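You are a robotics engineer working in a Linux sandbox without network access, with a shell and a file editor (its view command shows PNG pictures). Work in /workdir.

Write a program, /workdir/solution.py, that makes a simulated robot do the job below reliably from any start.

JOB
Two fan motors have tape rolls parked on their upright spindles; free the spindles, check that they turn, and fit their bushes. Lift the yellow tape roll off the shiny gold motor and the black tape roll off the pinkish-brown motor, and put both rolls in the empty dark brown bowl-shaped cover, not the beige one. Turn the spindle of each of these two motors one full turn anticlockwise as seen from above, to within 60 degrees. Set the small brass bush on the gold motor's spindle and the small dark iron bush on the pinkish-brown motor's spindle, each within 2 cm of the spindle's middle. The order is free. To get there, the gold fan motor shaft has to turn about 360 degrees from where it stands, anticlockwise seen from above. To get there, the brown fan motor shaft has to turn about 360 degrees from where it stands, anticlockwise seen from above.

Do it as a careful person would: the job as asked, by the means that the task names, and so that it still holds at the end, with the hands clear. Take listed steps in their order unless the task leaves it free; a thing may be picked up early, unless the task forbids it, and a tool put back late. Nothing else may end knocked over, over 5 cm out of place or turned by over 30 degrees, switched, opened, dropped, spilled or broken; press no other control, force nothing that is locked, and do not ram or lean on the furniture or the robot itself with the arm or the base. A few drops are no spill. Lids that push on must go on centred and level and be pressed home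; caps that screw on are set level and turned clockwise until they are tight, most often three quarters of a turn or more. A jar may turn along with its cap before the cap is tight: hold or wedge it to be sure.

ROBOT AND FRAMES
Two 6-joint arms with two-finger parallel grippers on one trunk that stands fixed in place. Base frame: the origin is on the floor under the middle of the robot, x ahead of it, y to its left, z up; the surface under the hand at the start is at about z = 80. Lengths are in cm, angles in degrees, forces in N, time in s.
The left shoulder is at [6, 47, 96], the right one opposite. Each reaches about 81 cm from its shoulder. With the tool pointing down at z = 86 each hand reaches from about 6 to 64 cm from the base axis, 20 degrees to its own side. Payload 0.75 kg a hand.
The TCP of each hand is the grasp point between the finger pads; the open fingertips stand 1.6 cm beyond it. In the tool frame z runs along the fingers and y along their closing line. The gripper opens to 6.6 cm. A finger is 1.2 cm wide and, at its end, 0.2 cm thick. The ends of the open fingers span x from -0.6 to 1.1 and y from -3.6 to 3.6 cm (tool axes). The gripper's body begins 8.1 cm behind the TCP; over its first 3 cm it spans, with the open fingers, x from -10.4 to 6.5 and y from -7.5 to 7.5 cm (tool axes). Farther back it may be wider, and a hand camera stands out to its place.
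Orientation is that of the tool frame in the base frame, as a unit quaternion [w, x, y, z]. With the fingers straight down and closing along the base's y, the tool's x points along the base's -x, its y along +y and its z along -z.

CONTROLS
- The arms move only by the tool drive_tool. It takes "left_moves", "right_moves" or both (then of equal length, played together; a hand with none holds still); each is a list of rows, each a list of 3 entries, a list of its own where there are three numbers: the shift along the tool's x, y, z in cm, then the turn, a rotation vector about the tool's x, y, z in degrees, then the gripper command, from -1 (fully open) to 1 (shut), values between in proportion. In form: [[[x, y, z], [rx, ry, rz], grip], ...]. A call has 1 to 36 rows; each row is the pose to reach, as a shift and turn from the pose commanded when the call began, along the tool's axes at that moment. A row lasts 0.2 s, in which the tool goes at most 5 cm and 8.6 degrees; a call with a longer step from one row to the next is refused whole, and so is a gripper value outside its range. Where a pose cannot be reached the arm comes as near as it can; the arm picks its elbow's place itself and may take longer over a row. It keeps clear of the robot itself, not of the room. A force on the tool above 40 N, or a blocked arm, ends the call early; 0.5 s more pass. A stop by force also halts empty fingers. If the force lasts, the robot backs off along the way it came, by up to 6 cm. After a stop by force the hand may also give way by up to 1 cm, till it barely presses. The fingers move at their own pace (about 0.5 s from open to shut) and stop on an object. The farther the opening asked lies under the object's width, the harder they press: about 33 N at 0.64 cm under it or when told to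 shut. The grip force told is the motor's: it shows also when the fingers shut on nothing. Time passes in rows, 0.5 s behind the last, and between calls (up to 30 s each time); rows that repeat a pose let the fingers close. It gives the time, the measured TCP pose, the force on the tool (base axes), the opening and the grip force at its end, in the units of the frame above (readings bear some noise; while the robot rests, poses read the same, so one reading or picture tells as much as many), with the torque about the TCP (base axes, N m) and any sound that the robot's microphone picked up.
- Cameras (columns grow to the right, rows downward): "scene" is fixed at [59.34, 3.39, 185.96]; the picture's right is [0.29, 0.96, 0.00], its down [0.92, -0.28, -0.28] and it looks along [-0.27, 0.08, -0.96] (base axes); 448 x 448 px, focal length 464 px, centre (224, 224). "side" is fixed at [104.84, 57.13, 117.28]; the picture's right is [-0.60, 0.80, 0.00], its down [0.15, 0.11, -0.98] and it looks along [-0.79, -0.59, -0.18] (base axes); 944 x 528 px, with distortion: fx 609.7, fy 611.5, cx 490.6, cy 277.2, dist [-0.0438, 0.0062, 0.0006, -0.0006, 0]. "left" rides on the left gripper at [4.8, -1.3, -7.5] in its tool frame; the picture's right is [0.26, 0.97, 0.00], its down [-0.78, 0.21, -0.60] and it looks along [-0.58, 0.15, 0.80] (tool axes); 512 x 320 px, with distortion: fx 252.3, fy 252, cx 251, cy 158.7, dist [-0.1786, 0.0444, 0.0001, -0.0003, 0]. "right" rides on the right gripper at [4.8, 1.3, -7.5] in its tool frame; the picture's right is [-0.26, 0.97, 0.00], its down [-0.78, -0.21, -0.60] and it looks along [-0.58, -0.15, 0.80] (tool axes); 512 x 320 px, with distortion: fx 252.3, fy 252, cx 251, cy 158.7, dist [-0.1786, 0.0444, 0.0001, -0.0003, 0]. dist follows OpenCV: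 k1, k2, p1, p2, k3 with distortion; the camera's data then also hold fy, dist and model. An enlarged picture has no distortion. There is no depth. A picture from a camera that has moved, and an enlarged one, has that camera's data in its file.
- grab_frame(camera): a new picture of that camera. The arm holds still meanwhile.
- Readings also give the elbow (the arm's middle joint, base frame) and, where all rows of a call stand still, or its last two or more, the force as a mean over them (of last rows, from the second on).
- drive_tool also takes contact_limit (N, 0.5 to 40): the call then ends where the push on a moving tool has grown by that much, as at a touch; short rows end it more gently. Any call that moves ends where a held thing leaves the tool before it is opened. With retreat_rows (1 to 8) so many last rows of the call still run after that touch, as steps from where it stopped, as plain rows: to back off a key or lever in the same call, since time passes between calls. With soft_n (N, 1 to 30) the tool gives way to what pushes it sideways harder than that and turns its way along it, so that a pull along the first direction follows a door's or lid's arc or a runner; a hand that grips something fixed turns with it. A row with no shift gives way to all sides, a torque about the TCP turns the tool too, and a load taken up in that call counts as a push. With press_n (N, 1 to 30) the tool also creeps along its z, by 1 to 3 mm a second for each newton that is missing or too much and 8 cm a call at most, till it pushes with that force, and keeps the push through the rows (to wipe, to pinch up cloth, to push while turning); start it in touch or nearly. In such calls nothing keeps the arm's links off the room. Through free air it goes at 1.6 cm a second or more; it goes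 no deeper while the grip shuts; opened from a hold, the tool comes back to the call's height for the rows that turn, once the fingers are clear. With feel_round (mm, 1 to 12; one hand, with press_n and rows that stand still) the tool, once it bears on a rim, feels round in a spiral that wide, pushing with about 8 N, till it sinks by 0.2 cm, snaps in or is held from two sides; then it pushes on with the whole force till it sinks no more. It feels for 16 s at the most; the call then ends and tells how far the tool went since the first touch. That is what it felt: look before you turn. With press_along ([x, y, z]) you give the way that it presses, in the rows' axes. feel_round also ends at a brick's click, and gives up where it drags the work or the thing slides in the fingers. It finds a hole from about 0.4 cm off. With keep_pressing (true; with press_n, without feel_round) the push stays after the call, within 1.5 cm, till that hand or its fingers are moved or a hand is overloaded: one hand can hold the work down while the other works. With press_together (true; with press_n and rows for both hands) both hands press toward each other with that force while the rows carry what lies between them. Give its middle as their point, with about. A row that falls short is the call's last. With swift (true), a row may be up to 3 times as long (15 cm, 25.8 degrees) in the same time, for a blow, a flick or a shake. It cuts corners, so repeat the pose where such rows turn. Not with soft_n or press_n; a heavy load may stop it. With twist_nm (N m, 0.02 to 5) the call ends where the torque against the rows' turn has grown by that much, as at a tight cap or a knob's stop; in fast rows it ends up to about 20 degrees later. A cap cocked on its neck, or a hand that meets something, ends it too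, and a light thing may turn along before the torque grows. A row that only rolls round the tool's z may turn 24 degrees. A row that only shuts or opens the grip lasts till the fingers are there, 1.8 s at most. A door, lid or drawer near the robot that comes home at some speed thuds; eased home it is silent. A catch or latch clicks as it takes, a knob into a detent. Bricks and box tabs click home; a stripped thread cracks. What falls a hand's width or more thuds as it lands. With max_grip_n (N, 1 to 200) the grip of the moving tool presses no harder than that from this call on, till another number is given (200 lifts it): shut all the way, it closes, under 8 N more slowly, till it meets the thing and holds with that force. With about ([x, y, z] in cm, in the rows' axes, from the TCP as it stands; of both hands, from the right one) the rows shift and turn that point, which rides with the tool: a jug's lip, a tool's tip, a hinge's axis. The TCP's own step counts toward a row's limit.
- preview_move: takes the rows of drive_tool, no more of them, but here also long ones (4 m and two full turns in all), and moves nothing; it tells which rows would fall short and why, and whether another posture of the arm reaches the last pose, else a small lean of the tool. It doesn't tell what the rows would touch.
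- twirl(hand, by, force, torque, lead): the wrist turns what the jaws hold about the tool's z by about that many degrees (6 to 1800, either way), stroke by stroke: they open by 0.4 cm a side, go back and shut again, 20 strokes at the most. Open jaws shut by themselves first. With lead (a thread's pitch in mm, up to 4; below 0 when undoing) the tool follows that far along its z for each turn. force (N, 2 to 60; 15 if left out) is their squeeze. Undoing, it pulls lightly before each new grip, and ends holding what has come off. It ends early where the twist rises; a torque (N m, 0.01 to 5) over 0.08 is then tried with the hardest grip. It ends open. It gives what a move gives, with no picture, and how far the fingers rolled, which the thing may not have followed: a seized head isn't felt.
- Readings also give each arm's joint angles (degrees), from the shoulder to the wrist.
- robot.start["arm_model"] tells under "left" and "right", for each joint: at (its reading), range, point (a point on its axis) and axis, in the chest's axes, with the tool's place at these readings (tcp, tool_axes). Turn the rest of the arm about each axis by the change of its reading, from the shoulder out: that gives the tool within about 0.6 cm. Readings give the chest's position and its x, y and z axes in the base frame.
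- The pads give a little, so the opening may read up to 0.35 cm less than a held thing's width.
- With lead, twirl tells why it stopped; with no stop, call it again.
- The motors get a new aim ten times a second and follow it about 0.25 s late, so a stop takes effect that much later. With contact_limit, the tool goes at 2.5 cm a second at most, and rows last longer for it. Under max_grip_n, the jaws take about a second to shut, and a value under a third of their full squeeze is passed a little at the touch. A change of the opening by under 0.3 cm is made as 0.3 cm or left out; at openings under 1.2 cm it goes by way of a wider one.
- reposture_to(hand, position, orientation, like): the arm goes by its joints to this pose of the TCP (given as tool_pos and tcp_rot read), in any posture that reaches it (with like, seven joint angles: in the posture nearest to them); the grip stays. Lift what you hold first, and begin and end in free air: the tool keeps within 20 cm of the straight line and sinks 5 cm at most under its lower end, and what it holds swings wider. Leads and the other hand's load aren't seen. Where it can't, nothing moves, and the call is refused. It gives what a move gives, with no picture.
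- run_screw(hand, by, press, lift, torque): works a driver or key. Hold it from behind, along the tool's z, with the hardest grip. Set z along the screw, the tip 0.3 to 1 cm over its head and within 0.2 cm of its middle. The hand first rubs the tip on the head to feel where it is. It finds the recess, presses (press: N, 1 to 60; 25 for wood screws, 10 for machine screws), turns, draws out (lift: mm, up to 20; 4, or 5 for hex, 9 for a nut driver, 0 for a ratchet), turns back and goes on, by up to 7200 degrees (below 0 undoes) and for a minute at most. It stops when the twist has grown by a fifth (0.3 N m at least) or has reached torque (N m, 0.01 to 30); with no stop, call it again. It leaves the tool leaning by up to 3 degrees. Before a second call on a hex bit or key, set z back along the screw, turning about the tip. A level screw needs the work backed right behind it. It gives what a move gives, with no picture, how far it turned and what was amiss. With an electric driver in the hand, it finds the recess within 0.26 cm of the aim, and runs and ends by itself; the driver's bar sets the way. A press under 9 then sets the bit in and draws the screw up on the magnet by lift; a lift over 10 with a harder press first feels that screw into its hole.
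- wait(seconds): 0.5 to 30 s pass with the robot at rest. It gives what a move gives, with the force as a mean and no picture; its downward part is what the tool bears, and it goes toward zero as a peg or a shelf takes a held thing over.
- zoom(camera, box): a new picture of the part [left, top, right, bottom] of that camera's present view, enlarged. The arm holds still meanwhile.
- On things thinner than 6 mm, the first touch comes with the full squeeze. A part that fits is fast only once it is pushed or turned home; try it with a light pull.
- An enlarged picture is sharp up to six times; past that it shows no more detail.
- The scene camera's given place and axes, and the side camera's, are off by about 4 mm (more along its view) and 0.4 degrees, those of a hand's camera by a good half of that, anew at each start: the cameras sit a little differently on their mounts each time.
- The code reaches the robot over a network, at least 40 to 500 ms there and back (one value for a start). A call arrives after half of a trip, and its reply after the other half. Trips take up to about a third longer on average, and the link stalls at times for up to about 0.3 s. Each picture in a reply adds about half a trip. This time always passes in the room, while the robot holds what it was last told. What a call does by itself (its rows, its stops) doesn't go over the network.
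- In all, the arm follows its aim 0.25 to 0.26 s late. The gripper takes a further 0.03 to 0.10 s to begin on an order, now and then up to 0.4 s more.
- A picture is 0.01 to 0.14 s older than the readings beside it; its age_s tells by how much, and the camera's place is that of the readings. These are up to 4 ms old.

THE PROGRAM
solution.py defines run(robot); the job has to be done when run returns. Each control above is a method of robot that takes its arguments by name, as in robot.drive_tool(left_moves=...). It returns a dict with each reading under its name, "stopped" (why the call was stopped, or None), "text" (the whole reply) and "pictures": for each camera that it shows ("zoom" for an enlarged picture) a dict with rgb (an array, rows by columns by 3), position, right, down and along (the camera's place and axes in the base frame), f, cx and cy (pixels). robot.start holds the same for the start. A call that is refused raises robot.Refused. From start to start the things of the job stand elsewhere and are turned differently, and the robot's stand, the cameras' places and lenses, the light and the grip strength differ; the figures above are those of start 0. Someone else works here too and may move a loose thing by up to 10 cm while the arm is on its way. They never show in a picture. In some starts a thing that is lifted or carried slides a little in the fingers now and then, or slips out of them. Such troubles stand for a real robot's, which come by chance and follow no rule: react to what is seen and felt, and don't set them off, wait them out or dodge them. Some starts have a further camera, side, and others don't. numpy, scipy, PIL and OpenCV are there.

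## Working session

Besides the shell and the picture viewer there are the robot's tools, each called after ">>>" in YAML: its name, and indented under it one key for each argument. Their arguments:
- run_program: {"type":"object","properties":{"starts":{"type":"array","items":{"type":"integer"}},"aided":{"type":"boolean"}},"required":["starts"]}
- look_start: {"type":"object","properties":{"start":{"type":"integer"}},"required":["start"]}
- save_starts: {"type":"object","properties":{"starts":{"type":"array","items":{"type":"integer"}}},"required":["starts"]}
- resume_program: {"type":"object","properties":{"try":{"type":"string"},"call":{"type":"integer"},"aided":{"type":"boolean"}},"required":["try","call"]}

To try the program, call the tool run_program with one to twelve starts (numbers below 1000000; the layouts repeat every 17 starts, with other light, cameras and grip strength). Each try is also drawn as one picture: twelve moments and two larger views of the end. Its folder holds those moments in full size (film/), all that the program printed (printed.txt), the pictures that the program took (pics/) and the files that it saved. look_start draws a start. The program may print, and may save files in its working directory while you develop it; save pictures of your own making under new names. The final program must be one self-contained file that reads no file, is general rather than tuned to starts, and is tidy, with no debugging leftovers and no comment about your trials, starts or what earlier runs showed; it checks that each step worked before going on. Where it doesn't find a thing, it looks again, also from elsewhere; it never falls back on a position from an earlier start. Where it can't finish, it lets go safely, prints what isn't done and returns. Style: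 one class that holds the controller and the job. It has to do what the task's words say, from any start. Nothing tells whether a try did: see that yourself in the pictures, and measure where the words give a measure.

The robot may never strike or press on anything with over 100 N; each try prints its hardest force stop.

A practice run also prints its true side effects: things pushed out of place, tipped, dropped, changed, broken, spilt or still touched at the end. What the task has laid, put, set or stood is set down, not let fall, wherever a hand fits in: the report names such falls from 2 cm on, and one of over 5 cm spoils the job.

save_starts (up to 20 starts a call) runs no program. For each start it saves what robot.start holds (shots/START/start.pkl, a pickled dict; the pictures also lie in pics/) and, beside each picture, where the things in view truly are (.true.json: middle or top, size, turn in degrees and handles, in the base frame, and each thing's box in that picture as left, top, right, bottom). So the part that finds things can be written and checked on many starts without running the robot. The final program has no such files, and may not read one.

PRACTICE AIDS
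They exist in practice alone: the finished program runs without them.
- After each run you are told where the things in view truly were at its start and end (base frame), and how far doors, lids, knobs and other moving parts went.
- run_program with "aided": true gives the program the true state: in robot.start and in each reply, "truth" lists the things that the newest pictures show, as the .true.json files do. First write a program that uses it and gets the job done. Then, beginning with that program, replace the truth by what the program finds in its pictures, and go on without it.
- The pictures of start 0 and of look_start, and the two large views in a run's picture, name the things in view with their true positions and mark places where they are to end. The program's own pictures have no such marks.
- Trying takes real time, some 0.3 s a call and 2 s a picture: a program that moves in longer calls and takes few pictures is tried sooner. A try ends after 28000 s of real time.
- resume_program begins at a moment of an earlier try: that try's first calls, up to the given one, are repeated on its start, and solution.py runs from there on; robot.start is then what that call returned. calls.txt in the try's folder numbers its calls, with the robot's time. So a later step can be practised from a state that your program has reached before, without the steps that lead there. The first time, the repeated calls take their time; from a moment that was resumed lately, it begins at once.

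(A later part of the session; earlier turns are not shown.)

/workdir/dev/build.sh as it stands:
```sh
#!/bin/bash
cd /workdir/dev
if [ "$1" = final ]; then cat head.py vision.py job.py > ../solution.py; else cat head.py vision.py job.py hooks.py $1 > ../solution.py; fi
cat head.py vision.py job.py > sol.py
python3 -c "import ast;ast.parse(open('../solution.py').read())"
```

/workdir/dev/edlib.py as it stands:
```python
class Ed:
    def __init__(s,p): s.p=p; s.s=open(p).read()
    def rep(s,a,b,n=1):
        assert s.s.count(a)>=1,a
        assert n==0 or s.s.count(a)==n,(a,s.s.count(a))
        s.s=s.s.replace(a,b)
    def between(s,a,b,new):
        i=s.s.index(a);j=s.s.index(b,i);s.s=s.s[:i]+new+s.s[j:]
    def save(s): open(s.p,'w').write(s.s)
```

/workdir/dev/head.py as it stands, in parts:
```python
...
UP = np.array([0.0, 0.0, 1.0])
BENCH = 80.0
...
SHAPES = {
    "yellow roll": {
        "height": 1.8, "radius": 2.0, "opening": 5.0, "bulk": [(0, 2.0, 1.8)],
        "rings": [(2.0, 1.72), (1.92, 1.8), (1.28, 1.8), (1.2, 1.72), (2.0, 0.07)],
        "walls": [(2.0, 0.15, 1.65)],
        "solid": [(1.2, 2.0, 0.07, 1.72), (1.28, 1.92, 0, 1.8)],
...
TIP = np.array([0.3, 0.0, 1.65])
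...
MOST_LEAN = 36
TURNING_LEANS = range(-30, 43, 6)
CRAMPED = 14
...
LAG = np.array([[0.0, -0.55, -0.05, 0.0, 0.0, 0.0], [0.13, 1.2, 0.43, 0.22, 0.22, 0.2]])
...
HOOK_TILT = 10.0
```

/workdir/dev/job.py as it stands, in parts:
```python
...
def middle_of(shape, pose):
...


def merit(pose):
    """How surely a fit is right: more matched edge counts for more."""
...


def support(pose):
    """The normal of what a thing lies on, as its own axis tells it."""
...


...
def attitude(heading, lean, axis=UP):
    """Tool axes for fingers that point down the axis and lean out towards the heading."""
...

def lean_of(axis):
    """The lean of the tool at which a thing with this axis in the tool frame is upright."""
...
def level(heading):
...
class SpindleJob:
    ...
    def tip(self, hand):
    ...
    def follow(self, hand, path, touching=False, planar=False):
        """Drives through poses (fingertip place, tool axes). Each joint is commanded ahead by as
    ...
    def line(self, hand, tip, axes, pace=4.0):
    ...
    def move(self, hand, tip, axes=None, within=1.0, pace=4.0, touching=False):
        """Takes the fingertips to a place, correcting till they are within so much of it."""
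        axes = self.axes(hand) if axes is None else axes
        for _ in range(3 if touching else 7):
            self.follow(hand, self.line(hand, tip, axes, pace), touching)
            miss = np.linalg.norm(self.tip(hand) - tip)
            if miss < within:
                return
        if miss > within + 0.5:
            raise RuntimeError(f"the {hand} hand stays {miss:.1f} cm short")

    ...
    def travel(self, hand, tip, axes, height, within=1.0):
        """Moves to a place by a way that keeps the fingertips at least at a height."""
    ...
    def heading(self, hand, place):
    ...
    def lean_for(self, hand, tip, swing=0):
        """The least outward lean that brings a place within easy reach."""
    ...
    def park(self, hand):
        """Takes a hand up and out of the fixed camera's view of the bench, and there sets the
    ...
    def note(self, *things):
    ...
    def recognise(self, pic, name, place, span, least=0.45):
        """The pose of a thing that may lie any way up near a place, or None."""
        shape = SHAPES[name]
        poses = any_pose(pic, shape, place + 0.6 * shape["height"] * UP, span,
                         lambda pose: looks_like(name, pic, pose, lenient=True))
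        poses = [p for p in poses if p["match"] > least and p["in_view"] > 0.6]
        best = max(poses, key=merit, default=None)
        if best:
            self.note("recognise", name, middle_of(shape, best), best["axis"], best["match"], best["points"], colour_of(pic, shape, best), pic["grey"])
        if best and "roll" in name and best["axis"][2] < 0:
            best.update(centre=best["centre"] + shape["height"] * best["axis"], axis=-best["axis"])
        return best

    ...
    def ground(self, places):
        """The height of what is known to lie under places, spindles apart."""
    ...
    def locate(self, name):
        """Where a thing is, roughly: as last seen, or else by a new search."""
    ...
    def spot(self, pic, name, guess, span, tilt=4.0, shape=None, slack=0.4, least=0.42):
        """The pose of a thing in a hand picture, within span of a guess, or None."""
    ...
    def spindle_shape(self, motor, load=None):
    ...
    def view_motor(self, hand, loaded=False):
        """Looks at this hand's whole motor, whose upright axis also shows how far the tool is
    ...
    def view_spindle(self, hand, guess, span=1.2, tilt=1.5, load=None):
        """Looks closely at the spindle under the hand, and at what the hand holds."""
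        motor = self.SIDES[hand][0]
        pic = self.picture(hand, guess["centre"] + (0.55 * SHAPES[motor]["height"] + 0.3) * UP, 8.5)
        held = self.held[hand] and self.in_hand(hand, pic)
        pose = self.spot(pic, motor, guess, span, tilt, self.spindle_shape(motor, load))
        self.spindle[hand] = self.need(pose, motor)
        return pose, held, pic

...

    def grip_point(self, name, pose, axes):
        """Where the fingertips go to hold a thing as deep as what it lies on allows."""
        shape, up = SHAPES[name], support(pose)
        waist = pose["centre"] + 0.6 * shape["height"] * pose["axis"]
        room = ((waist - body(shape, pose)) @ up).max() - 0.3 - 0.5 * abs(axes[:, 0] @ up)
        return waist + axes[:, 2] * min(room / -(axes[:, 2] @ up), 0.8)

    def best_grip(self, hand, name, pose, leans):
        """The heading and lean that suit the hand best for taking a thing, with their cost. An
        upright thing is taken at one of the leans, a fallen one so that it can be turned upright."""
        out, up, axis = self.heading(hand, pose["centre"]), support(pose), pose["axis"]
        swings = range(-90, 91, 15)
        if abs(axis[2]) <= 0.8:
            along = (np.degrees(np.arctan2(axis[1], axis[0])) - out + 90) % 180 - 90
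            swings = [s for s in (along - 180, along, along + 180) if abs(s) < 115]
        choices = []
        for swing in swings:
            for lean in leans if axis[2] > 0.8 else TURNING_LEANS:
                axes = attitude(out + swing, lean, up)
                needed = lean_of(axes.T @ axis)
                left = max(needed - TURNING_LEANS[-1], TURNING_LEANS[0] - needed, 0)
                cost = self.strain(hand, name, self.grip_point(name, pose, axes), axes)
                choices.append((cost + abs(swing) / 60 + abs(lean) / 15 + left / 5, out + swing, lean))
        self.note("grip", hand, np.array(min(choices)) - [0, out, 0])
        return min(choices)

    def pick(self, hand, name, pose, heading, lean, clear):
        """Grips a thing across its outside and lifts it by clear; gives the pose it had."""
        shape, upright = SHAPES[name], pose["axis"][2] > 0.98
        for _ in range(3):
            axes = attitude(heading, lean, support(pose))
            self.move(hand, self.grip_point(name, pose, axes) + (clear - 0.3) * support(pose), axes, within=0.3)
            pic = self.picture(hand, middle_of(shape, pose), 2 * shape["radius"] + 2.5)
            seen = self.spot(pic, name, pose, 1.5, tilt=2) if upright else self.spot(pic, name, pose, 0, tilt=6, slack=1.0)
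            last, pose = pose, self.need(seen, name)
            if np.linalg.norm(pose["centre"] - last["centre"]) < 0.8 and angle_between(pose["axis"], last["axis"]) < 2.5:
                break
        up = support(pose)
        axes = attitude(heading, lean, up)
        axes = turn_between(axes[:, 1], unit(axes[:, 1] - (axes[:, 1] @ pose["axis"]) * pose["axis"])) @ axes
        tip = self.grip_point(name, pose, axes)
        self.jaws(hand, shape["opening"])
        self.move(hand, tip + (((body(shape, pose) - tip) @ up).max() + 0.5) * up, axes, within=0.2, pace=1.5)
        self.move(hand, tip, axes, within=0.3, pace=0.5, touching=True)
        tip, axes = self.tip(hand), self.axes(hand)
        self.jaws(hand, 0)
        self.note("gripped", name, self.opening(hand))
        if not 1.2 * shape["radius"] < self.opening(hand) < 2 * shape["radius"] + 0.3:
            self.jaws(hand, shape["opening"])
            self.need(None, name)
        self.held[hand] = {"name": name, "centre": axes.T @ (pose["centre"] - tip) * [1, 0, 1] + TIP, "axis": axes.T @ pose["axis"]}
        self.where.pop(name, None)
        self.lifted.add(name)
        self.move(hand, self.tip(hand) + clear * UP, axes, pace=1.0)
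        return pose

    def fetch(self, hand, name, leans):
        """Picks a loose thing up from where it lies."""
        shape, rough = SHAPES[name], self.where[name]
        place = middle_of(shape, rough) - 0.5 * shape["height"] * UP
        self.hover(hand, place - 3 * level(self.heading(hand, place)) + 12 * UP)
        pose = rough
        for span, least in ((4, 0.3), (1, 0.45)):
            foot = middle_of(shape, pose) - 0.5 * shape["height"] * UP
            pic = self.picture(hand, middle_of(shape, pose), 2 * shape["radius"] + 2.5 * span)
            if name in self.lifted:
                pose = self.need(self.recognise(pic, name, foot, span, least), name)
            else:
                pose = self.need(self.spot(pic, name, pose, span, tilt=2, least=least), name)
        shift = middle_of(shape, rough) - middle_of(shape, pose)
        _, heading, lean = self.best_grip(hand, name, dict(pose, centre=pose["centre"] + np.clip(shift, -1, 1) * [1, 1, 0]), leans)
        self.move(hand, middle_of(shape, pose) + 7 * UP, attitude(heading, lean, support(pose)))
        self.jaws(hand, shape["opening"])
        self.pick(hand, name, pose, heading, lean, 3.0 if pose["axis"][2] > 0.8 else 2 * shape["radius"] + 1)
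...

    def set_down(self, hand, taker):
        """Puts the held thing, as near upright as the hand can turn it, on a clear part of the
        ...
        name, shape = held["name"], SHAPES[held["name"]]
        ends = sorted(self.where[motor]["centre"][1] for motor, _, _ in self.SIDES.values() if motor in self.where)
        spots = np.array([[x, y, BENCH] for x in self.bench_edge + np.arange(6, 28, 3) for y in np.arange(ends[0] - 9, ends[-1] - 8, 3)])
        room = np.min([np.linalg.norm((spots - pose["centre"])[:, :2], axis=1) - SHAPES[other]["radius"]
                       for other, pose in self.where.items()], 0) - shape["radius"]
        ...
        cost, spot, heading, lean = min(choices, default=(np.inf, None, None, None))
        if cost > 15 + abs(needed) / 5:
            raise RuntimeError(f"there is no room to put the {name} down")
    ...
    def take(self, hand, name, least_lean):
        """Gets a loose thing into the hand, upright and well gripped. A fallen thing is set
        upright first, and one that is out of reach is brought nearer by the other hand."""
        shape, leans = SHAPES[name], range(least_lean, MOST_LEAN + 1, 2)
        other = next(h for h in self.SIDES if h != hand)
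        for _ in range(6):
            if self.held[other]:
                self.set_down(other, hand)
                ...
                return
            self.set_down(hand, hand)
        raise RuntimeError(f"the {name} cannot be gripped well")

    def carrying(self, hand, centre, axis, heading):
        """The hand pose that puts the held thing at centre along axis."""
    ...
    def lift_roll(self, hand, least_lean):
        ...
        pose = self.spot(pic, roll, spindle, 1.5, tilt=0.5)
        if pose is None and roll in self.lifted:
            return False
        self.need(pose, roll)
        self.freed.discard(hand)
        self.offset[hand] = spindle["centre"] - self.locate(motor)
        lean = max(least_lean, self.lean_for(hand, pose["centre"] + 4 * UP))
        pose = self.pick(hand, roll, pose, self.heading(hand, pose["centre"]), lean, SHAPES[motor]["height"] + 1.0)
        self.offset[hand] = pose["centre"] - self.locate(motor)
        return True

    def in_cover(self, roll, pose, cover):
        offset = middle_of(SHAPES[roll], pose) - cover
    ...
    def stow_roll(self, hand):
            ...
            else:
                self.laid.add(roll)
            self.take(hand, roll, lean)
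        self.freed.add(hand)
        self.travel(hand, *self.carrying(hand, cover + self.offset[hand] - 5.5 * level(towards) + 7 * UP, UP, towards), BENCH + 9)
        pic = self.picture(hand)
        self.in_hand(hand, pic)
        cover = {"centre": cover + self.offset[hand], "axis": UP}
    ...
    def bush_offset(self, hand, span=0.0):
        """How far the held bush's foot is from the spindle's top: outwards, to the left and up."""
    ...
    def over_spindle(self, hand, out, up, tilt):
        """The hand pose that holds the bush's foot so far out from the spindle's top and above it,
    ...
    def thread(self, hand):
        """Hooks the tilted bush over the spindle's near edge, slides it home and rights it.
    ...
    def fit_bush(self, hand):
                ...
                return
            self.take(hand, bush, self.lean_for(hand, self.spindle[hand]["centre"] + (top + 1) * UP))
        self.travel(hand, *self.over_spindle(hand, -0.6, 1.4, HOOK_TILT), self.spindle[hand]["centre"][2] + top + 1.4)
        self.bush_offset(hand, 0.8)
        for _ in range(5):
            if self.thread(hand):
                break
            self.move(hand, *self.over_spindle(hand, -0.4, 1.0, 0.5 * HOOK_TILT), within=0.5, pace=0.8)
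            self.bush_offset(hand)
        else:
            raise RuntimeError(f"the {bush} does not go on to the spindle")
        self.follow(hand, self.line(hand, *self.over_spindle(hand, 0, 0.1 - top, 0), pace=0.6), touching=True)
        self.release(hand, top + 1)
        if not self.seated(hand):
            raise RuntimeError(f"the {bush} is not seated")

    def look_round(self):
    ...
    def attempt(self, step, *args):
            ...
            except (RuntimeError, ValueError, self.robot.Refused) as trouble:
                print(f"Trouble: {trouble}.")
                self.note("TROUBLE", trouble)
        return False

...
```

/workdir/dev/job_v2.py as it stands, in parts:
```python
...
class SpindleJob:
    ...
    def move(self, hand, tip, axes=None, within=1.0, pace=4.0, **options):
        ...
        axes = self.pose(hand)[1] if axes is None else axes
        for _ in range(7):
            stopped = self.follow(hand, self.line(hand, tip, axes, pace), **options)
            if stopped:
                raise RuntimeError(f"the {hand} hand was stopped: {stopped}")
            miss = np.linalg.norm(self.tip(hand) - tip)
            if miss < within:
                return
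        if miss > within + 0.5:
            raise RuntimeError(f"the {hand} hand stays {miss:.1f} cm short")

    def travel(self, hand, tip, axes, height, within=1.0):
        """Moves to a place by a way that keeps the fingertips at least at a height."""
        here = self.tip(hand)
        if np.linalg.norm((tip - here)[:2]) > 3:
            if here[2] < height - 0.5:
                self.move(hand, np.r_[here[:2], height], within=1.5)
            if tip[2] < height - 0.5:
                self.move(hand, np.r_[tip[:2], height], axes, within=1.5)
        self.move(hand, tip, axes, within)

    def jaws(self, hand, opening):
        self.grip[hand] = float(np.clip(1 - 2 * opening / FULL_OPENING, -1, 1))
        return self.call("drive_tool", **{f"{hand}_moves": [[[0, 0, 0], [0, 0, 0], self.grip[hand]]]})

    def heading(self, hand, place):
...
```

View /workdir/start0/pics/000_scene.png

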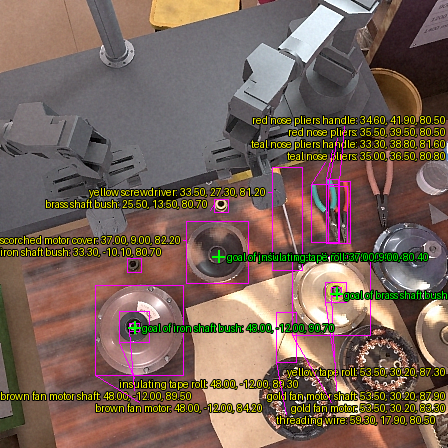

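```bash
cd /workdir/dev; cp job.py job_v5.py; cat > e22.py <<'EOF'
from edlib import Ed
e=Ed('job.py')
# C: stall
e.between('''        for _ in range(3 if touching else 7):''','''        if miss > within + 0.5:''','''        stalls = 0
        for _ in range(3 if touching else 7):
            start = self.tip(hand)
            self.follow(hand, self.line(hand, tip, axes, pace), touching)
            miss = np.linalg.norm(self.tip(hand) - tip)
            stalls = stalls + 1 if miss > 0.9 and np.linalg.norm(self.tip(hand) - start) < 0.1 else 0
            if miss < within or stalls == 2:
                break
''')
e.rep('''                print(f"Trouble: {trouble}.")
''','''                print(f"Trouble: {trouble}.")
                self.lag = {h: LAG.copy() for h in self.SIDES}
''')
# A
e.rep('''        self.offset[hand] = pose["centre"] - self.locate(motor)
        return True
''','''        self.offset[hand] = pose["centre"] - self.locate(motor)
        self.move(hand, *self.carrying(hand, pose["centre"] + (top + 2.3) * UP, UP, heading), within=0.5, pace=1.0)
        return True
''')
e.rep('''        pose = self.pick(hand, roll, pose, self.heading(hand, pose["centre"]), lean, SHAPES[motor]["height"] + 1.0)
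''','''        pose = self.pick(hand, roll, pose, heading, lean, top + 1.0)
''')
e.rep('''        lean = max(least_lean, self.lean_for(hand, pose["centre"] + 4 * UP))
''','''        top, heading = SHAPES[motor]["height"], self.heading(hand, pose["centre"])
        lean = max(least_lean, self.lean_for(hand, pose["centre"] + 4 * UP))
''')
e.rep('''        if pose is None and roll in self.lifted:
            return False
''','''        if roll in self.lifted and (pose is None or abs(pose["centre"][2] - spindle["centre"][2]) > 0.8):
            return False
''')
e.rep('''                self.laid.add(roll)
            self.take(hand, roll, lean)
        self.freed.add(hand)
        self.travel(hand, *self.carrying(hand, cover + self.offset[hand] - 5.5 * level(towards) + 7 * UP, UP, towards), BENCH + 9)
''','''                self.laid.add(roll)
        self.freed.add(hand)
        self.take(hand, roll, lean)
        self.travel(hand, *self.carrying(hand, cover + self.offset[hand] - 5.5 * level(towards) + 7 * UP, UP, towards),
                    np.clip(self.tip(hand)[2], BENCH + 9, BENCH + 14))
''')
# I
e.between('''        for _ in range(6):
            if self.held[other]:''','''        raise RuntimeError(f"the {name} cannot be gripped well")''','''        for _ in range(7):
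            held = self.held[hand]
            if held:
                waist = held["centre"] + 0.6 * shape["height"] * held["axis"] - TIP
                if least_lean - 8 < lean_of(held["axis"]) < MOST_LEAN + 6 and abs(waist[0]) < 0.6 and waist[2] < 0.15:
                    return
                self.set_down(hand, hand)
            if self.held[other]:
                self.set_down(other, hand)
                self.park(other)
            self.locate(name)
            own = self.best_grip(hand, name, self.where[name], leans)[0]
            others = self.best_grip(other, name, self.where[name], any_lean)[0] if own > CRAMPED else np.inf
            if min(own, others) > 3 * CRAMPED:
                self.where.pop(name)
                raise RuntimeError(f"neither hand can get at the {name}")
            if others < own - 6:
                self.park(hand)
                if other not in self.spindle:
                    self.view_motor(other, loaded=True)
                self.fetch(other, name, any_lean)
            else:
                self.fetch(hand, name, leans)
''')
e.rep('''        shape, leans = SHAPES[name], range(least_lean, MOST_LEAN + 1, 2)
        other =''','''        shape, leans, any_lean = SHAPES[name], range(least_lean, MOST_LEAN + 1, 2), range(0, MOST_LEAN + 1, 4)
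        other =''')
e.rep('''    def set_down(self, hand, taker):''','''    def set_down(self, hand, taker, most=CRAMPED):''')
e.rep('''        if cost > 15 + abs(needed) / 5:''','''        if cost > most + abs(needed) / 5:''')
e.rep('''                self.set_down(hand, hand)
                self.park(hand)

    def attempt''','''                self.set_down(hand, hand, 2 * CRAMPED)
                self.park(hand)

    def attempt''')
# E
e.rep('''        for span, least in ((4, 0.3), (1, 0.45)):
''','''        for span, least in ((4, 0.3), (1, 0.57 if name in self.lifted else 0.45)):
''')
e.rep('''        self.move(hand, middle_of(shape, pose) + 7 * UP, attitude(heading, lean, support(pose)))
''','''        self.move(hand, middle_of(shape, pose) + 7 * UP, attitude(heading, lean, support(pose)), pace=2.0)
''')
e.rep('''(clear - 0.3) * support(pose), axes, within=0.3)
''','''(clear - 0.3) * support(pose), axes, within=0.3, pace=2.0)
''')
# F
e.rep('''        swings = range(-90, 91, 15)
        if abs''','''        swings = range(-90, 91, 15)
        if axis[2] <= 0.8:
            leans = TURNING_LEANS if pose["centre"][1] < self.between_motors()[1] else range(0, 25, 6)
        if abs''')
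e.rep('''            for lean in leans if axis[2] > 0.8 else TURNING_LEANS:
''','''            for lean in leans:
''')
e.between('''        ends = sorted(self.where[motor]''','''        room = np.min(''','''        spots = np.array([[x, y, BENCH] for x in self.bench_edge + np.arange(6, 28, 3) for y in np.arange(*self.between_motors(), 3)])
''')
e.rep('''    def grip_point(self''','''    def between_motors(self):
        """The stretch of y in which the bench holds only things of the job."""
        ends = [self.where[motor]["centre"][1] for motor, _, _ in self.SIDES.values() if motor in self.where]
        return min(ends) - 9, max(ends) - 8

    def grip_point(self''')
e.rep('''        best = max(poses, key=merit, default=None)
        if best:
            self.note("recognise"''','''        best = max(poses, key=lambda p: merit(p) * (1.15 if abs(p["axis"][2]) > 0.985 else 1), default=None)
        if best:
            self.note("recognise"''')
# B, J
e.between('''            self.take(hand, bush, self.lean_for''','''        else:
            raise RuntimeError(f"the {bush} does not go''','''        self.take(hand, bush, self.lean_for(hand, self.spindle[hand]["centre"] + (top + 1) * UP))
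        here, (tip, axes) = self.tip(hand), self.over_spindle(hand, 0.3, 3.5, HOOK_TILT)
        back = (here - tip) * [1, 1, 0]
        near = tip + back * min(1, 10 / np.linalg.norm(back))
        height = max(BENCH + 7, self.ground(np.linspace(here, near, 20))[:10].max() + 6)
        self.move(hand, np.r_[here[:2], max(here[2], height)], within=1.5)
        self.move(hand, near, axes, within=1.5)
        self.move(hand, tip, axes)
        self.bush_offset(hand, 1.2)
        for _ in range(5):
            self.move(hand, *self.over_spindle(hand, -0.4, 1.2, 0.7 * HOOK_TILT), within=0.5, pace=0.8)
            self.bush_offset(hand)
            if self.thread(hand):
                break
''')
e.rep('''        pose = self.spot(pic, motor, guess, span, tilt, self.spindle_shape(motor, load))
''','''        shape = self.spindle_shape(motor, load)
        pose = self.spot(pic, motor, guess, span, tilt, shape) or self.spot(pic, motor, guess, span, tilt, shape, slack=1.2)
''')
e.save()
EOF
python3 e22.py && ./build.sh && grep -n "def fit_bush" -A34 job.py
```

```text
871:    def fit_bush(self, hand):
872-        motor, _, bush = self.SIDES[hand]
873-        top = SHAPES[motor]["height"]
874-        if not self.held[hand]:
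875-            if hand not in self.spindle:
876-                self.view_motor(hand)
877-            if bush in self.lifted and self.seated(hand):
878-                return
879-        self.take(hand, bush, self.lean_for(hand, self.spindle[hand]["centre"] + (top + 1) * UP))
880-        here, (tip, axes) = self.tip(hand), self.over_spindle(hand, 0.3, 3.5, HOOK_TILT)
881-        back = (here - tip) * [1, 1, 0]
882-        near = tip + back * min(1, 10 / np.linalg.norm(back))
883-        height = max(BENCH + 7, self.ground(np.linspace(here, near, 20))[:10].max() + 6)
884-        self.move(hand, np.r_[here[:2], max(here[2], height)], within=1.5)
885-        self.move(hand, near, axes, within=1.5)
886-        self.move(hand, tip, axes)
887-        self.bush_offset(hand, 1.2)
888-        for _ in range(5):
889-            self.move(hand, *self.over_spindle(hand, -0.4, 1.2, 0.7 * HOOK_TILT), within=0.5, pace=0.8)
890-            self.bush_offset(hand)
891-            if self.thread(hand):
892-                break
893-        else:
894-            raise RuntimeError(f"the {bush} does not go on to the spindle")
895-        self.follow(hand, self.line(hand, *self.over_spindle(hand, 0, 0.1 - top, 0), pace=0.6), touching=True)
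896-        self.release(hand, top + 1)
897-        if not self.seated(hand):
898-            raise RuntimeError(f"the {bush} is not seated")
899-
900-    def look_round(self):
901-        for name in ("gold motor", "brown motor", "cover", "brass bush", "iron bush"):
902-            self.locate(name)
903-
904-    def let_go(self):
905-        for hand in self.SIDES:
```

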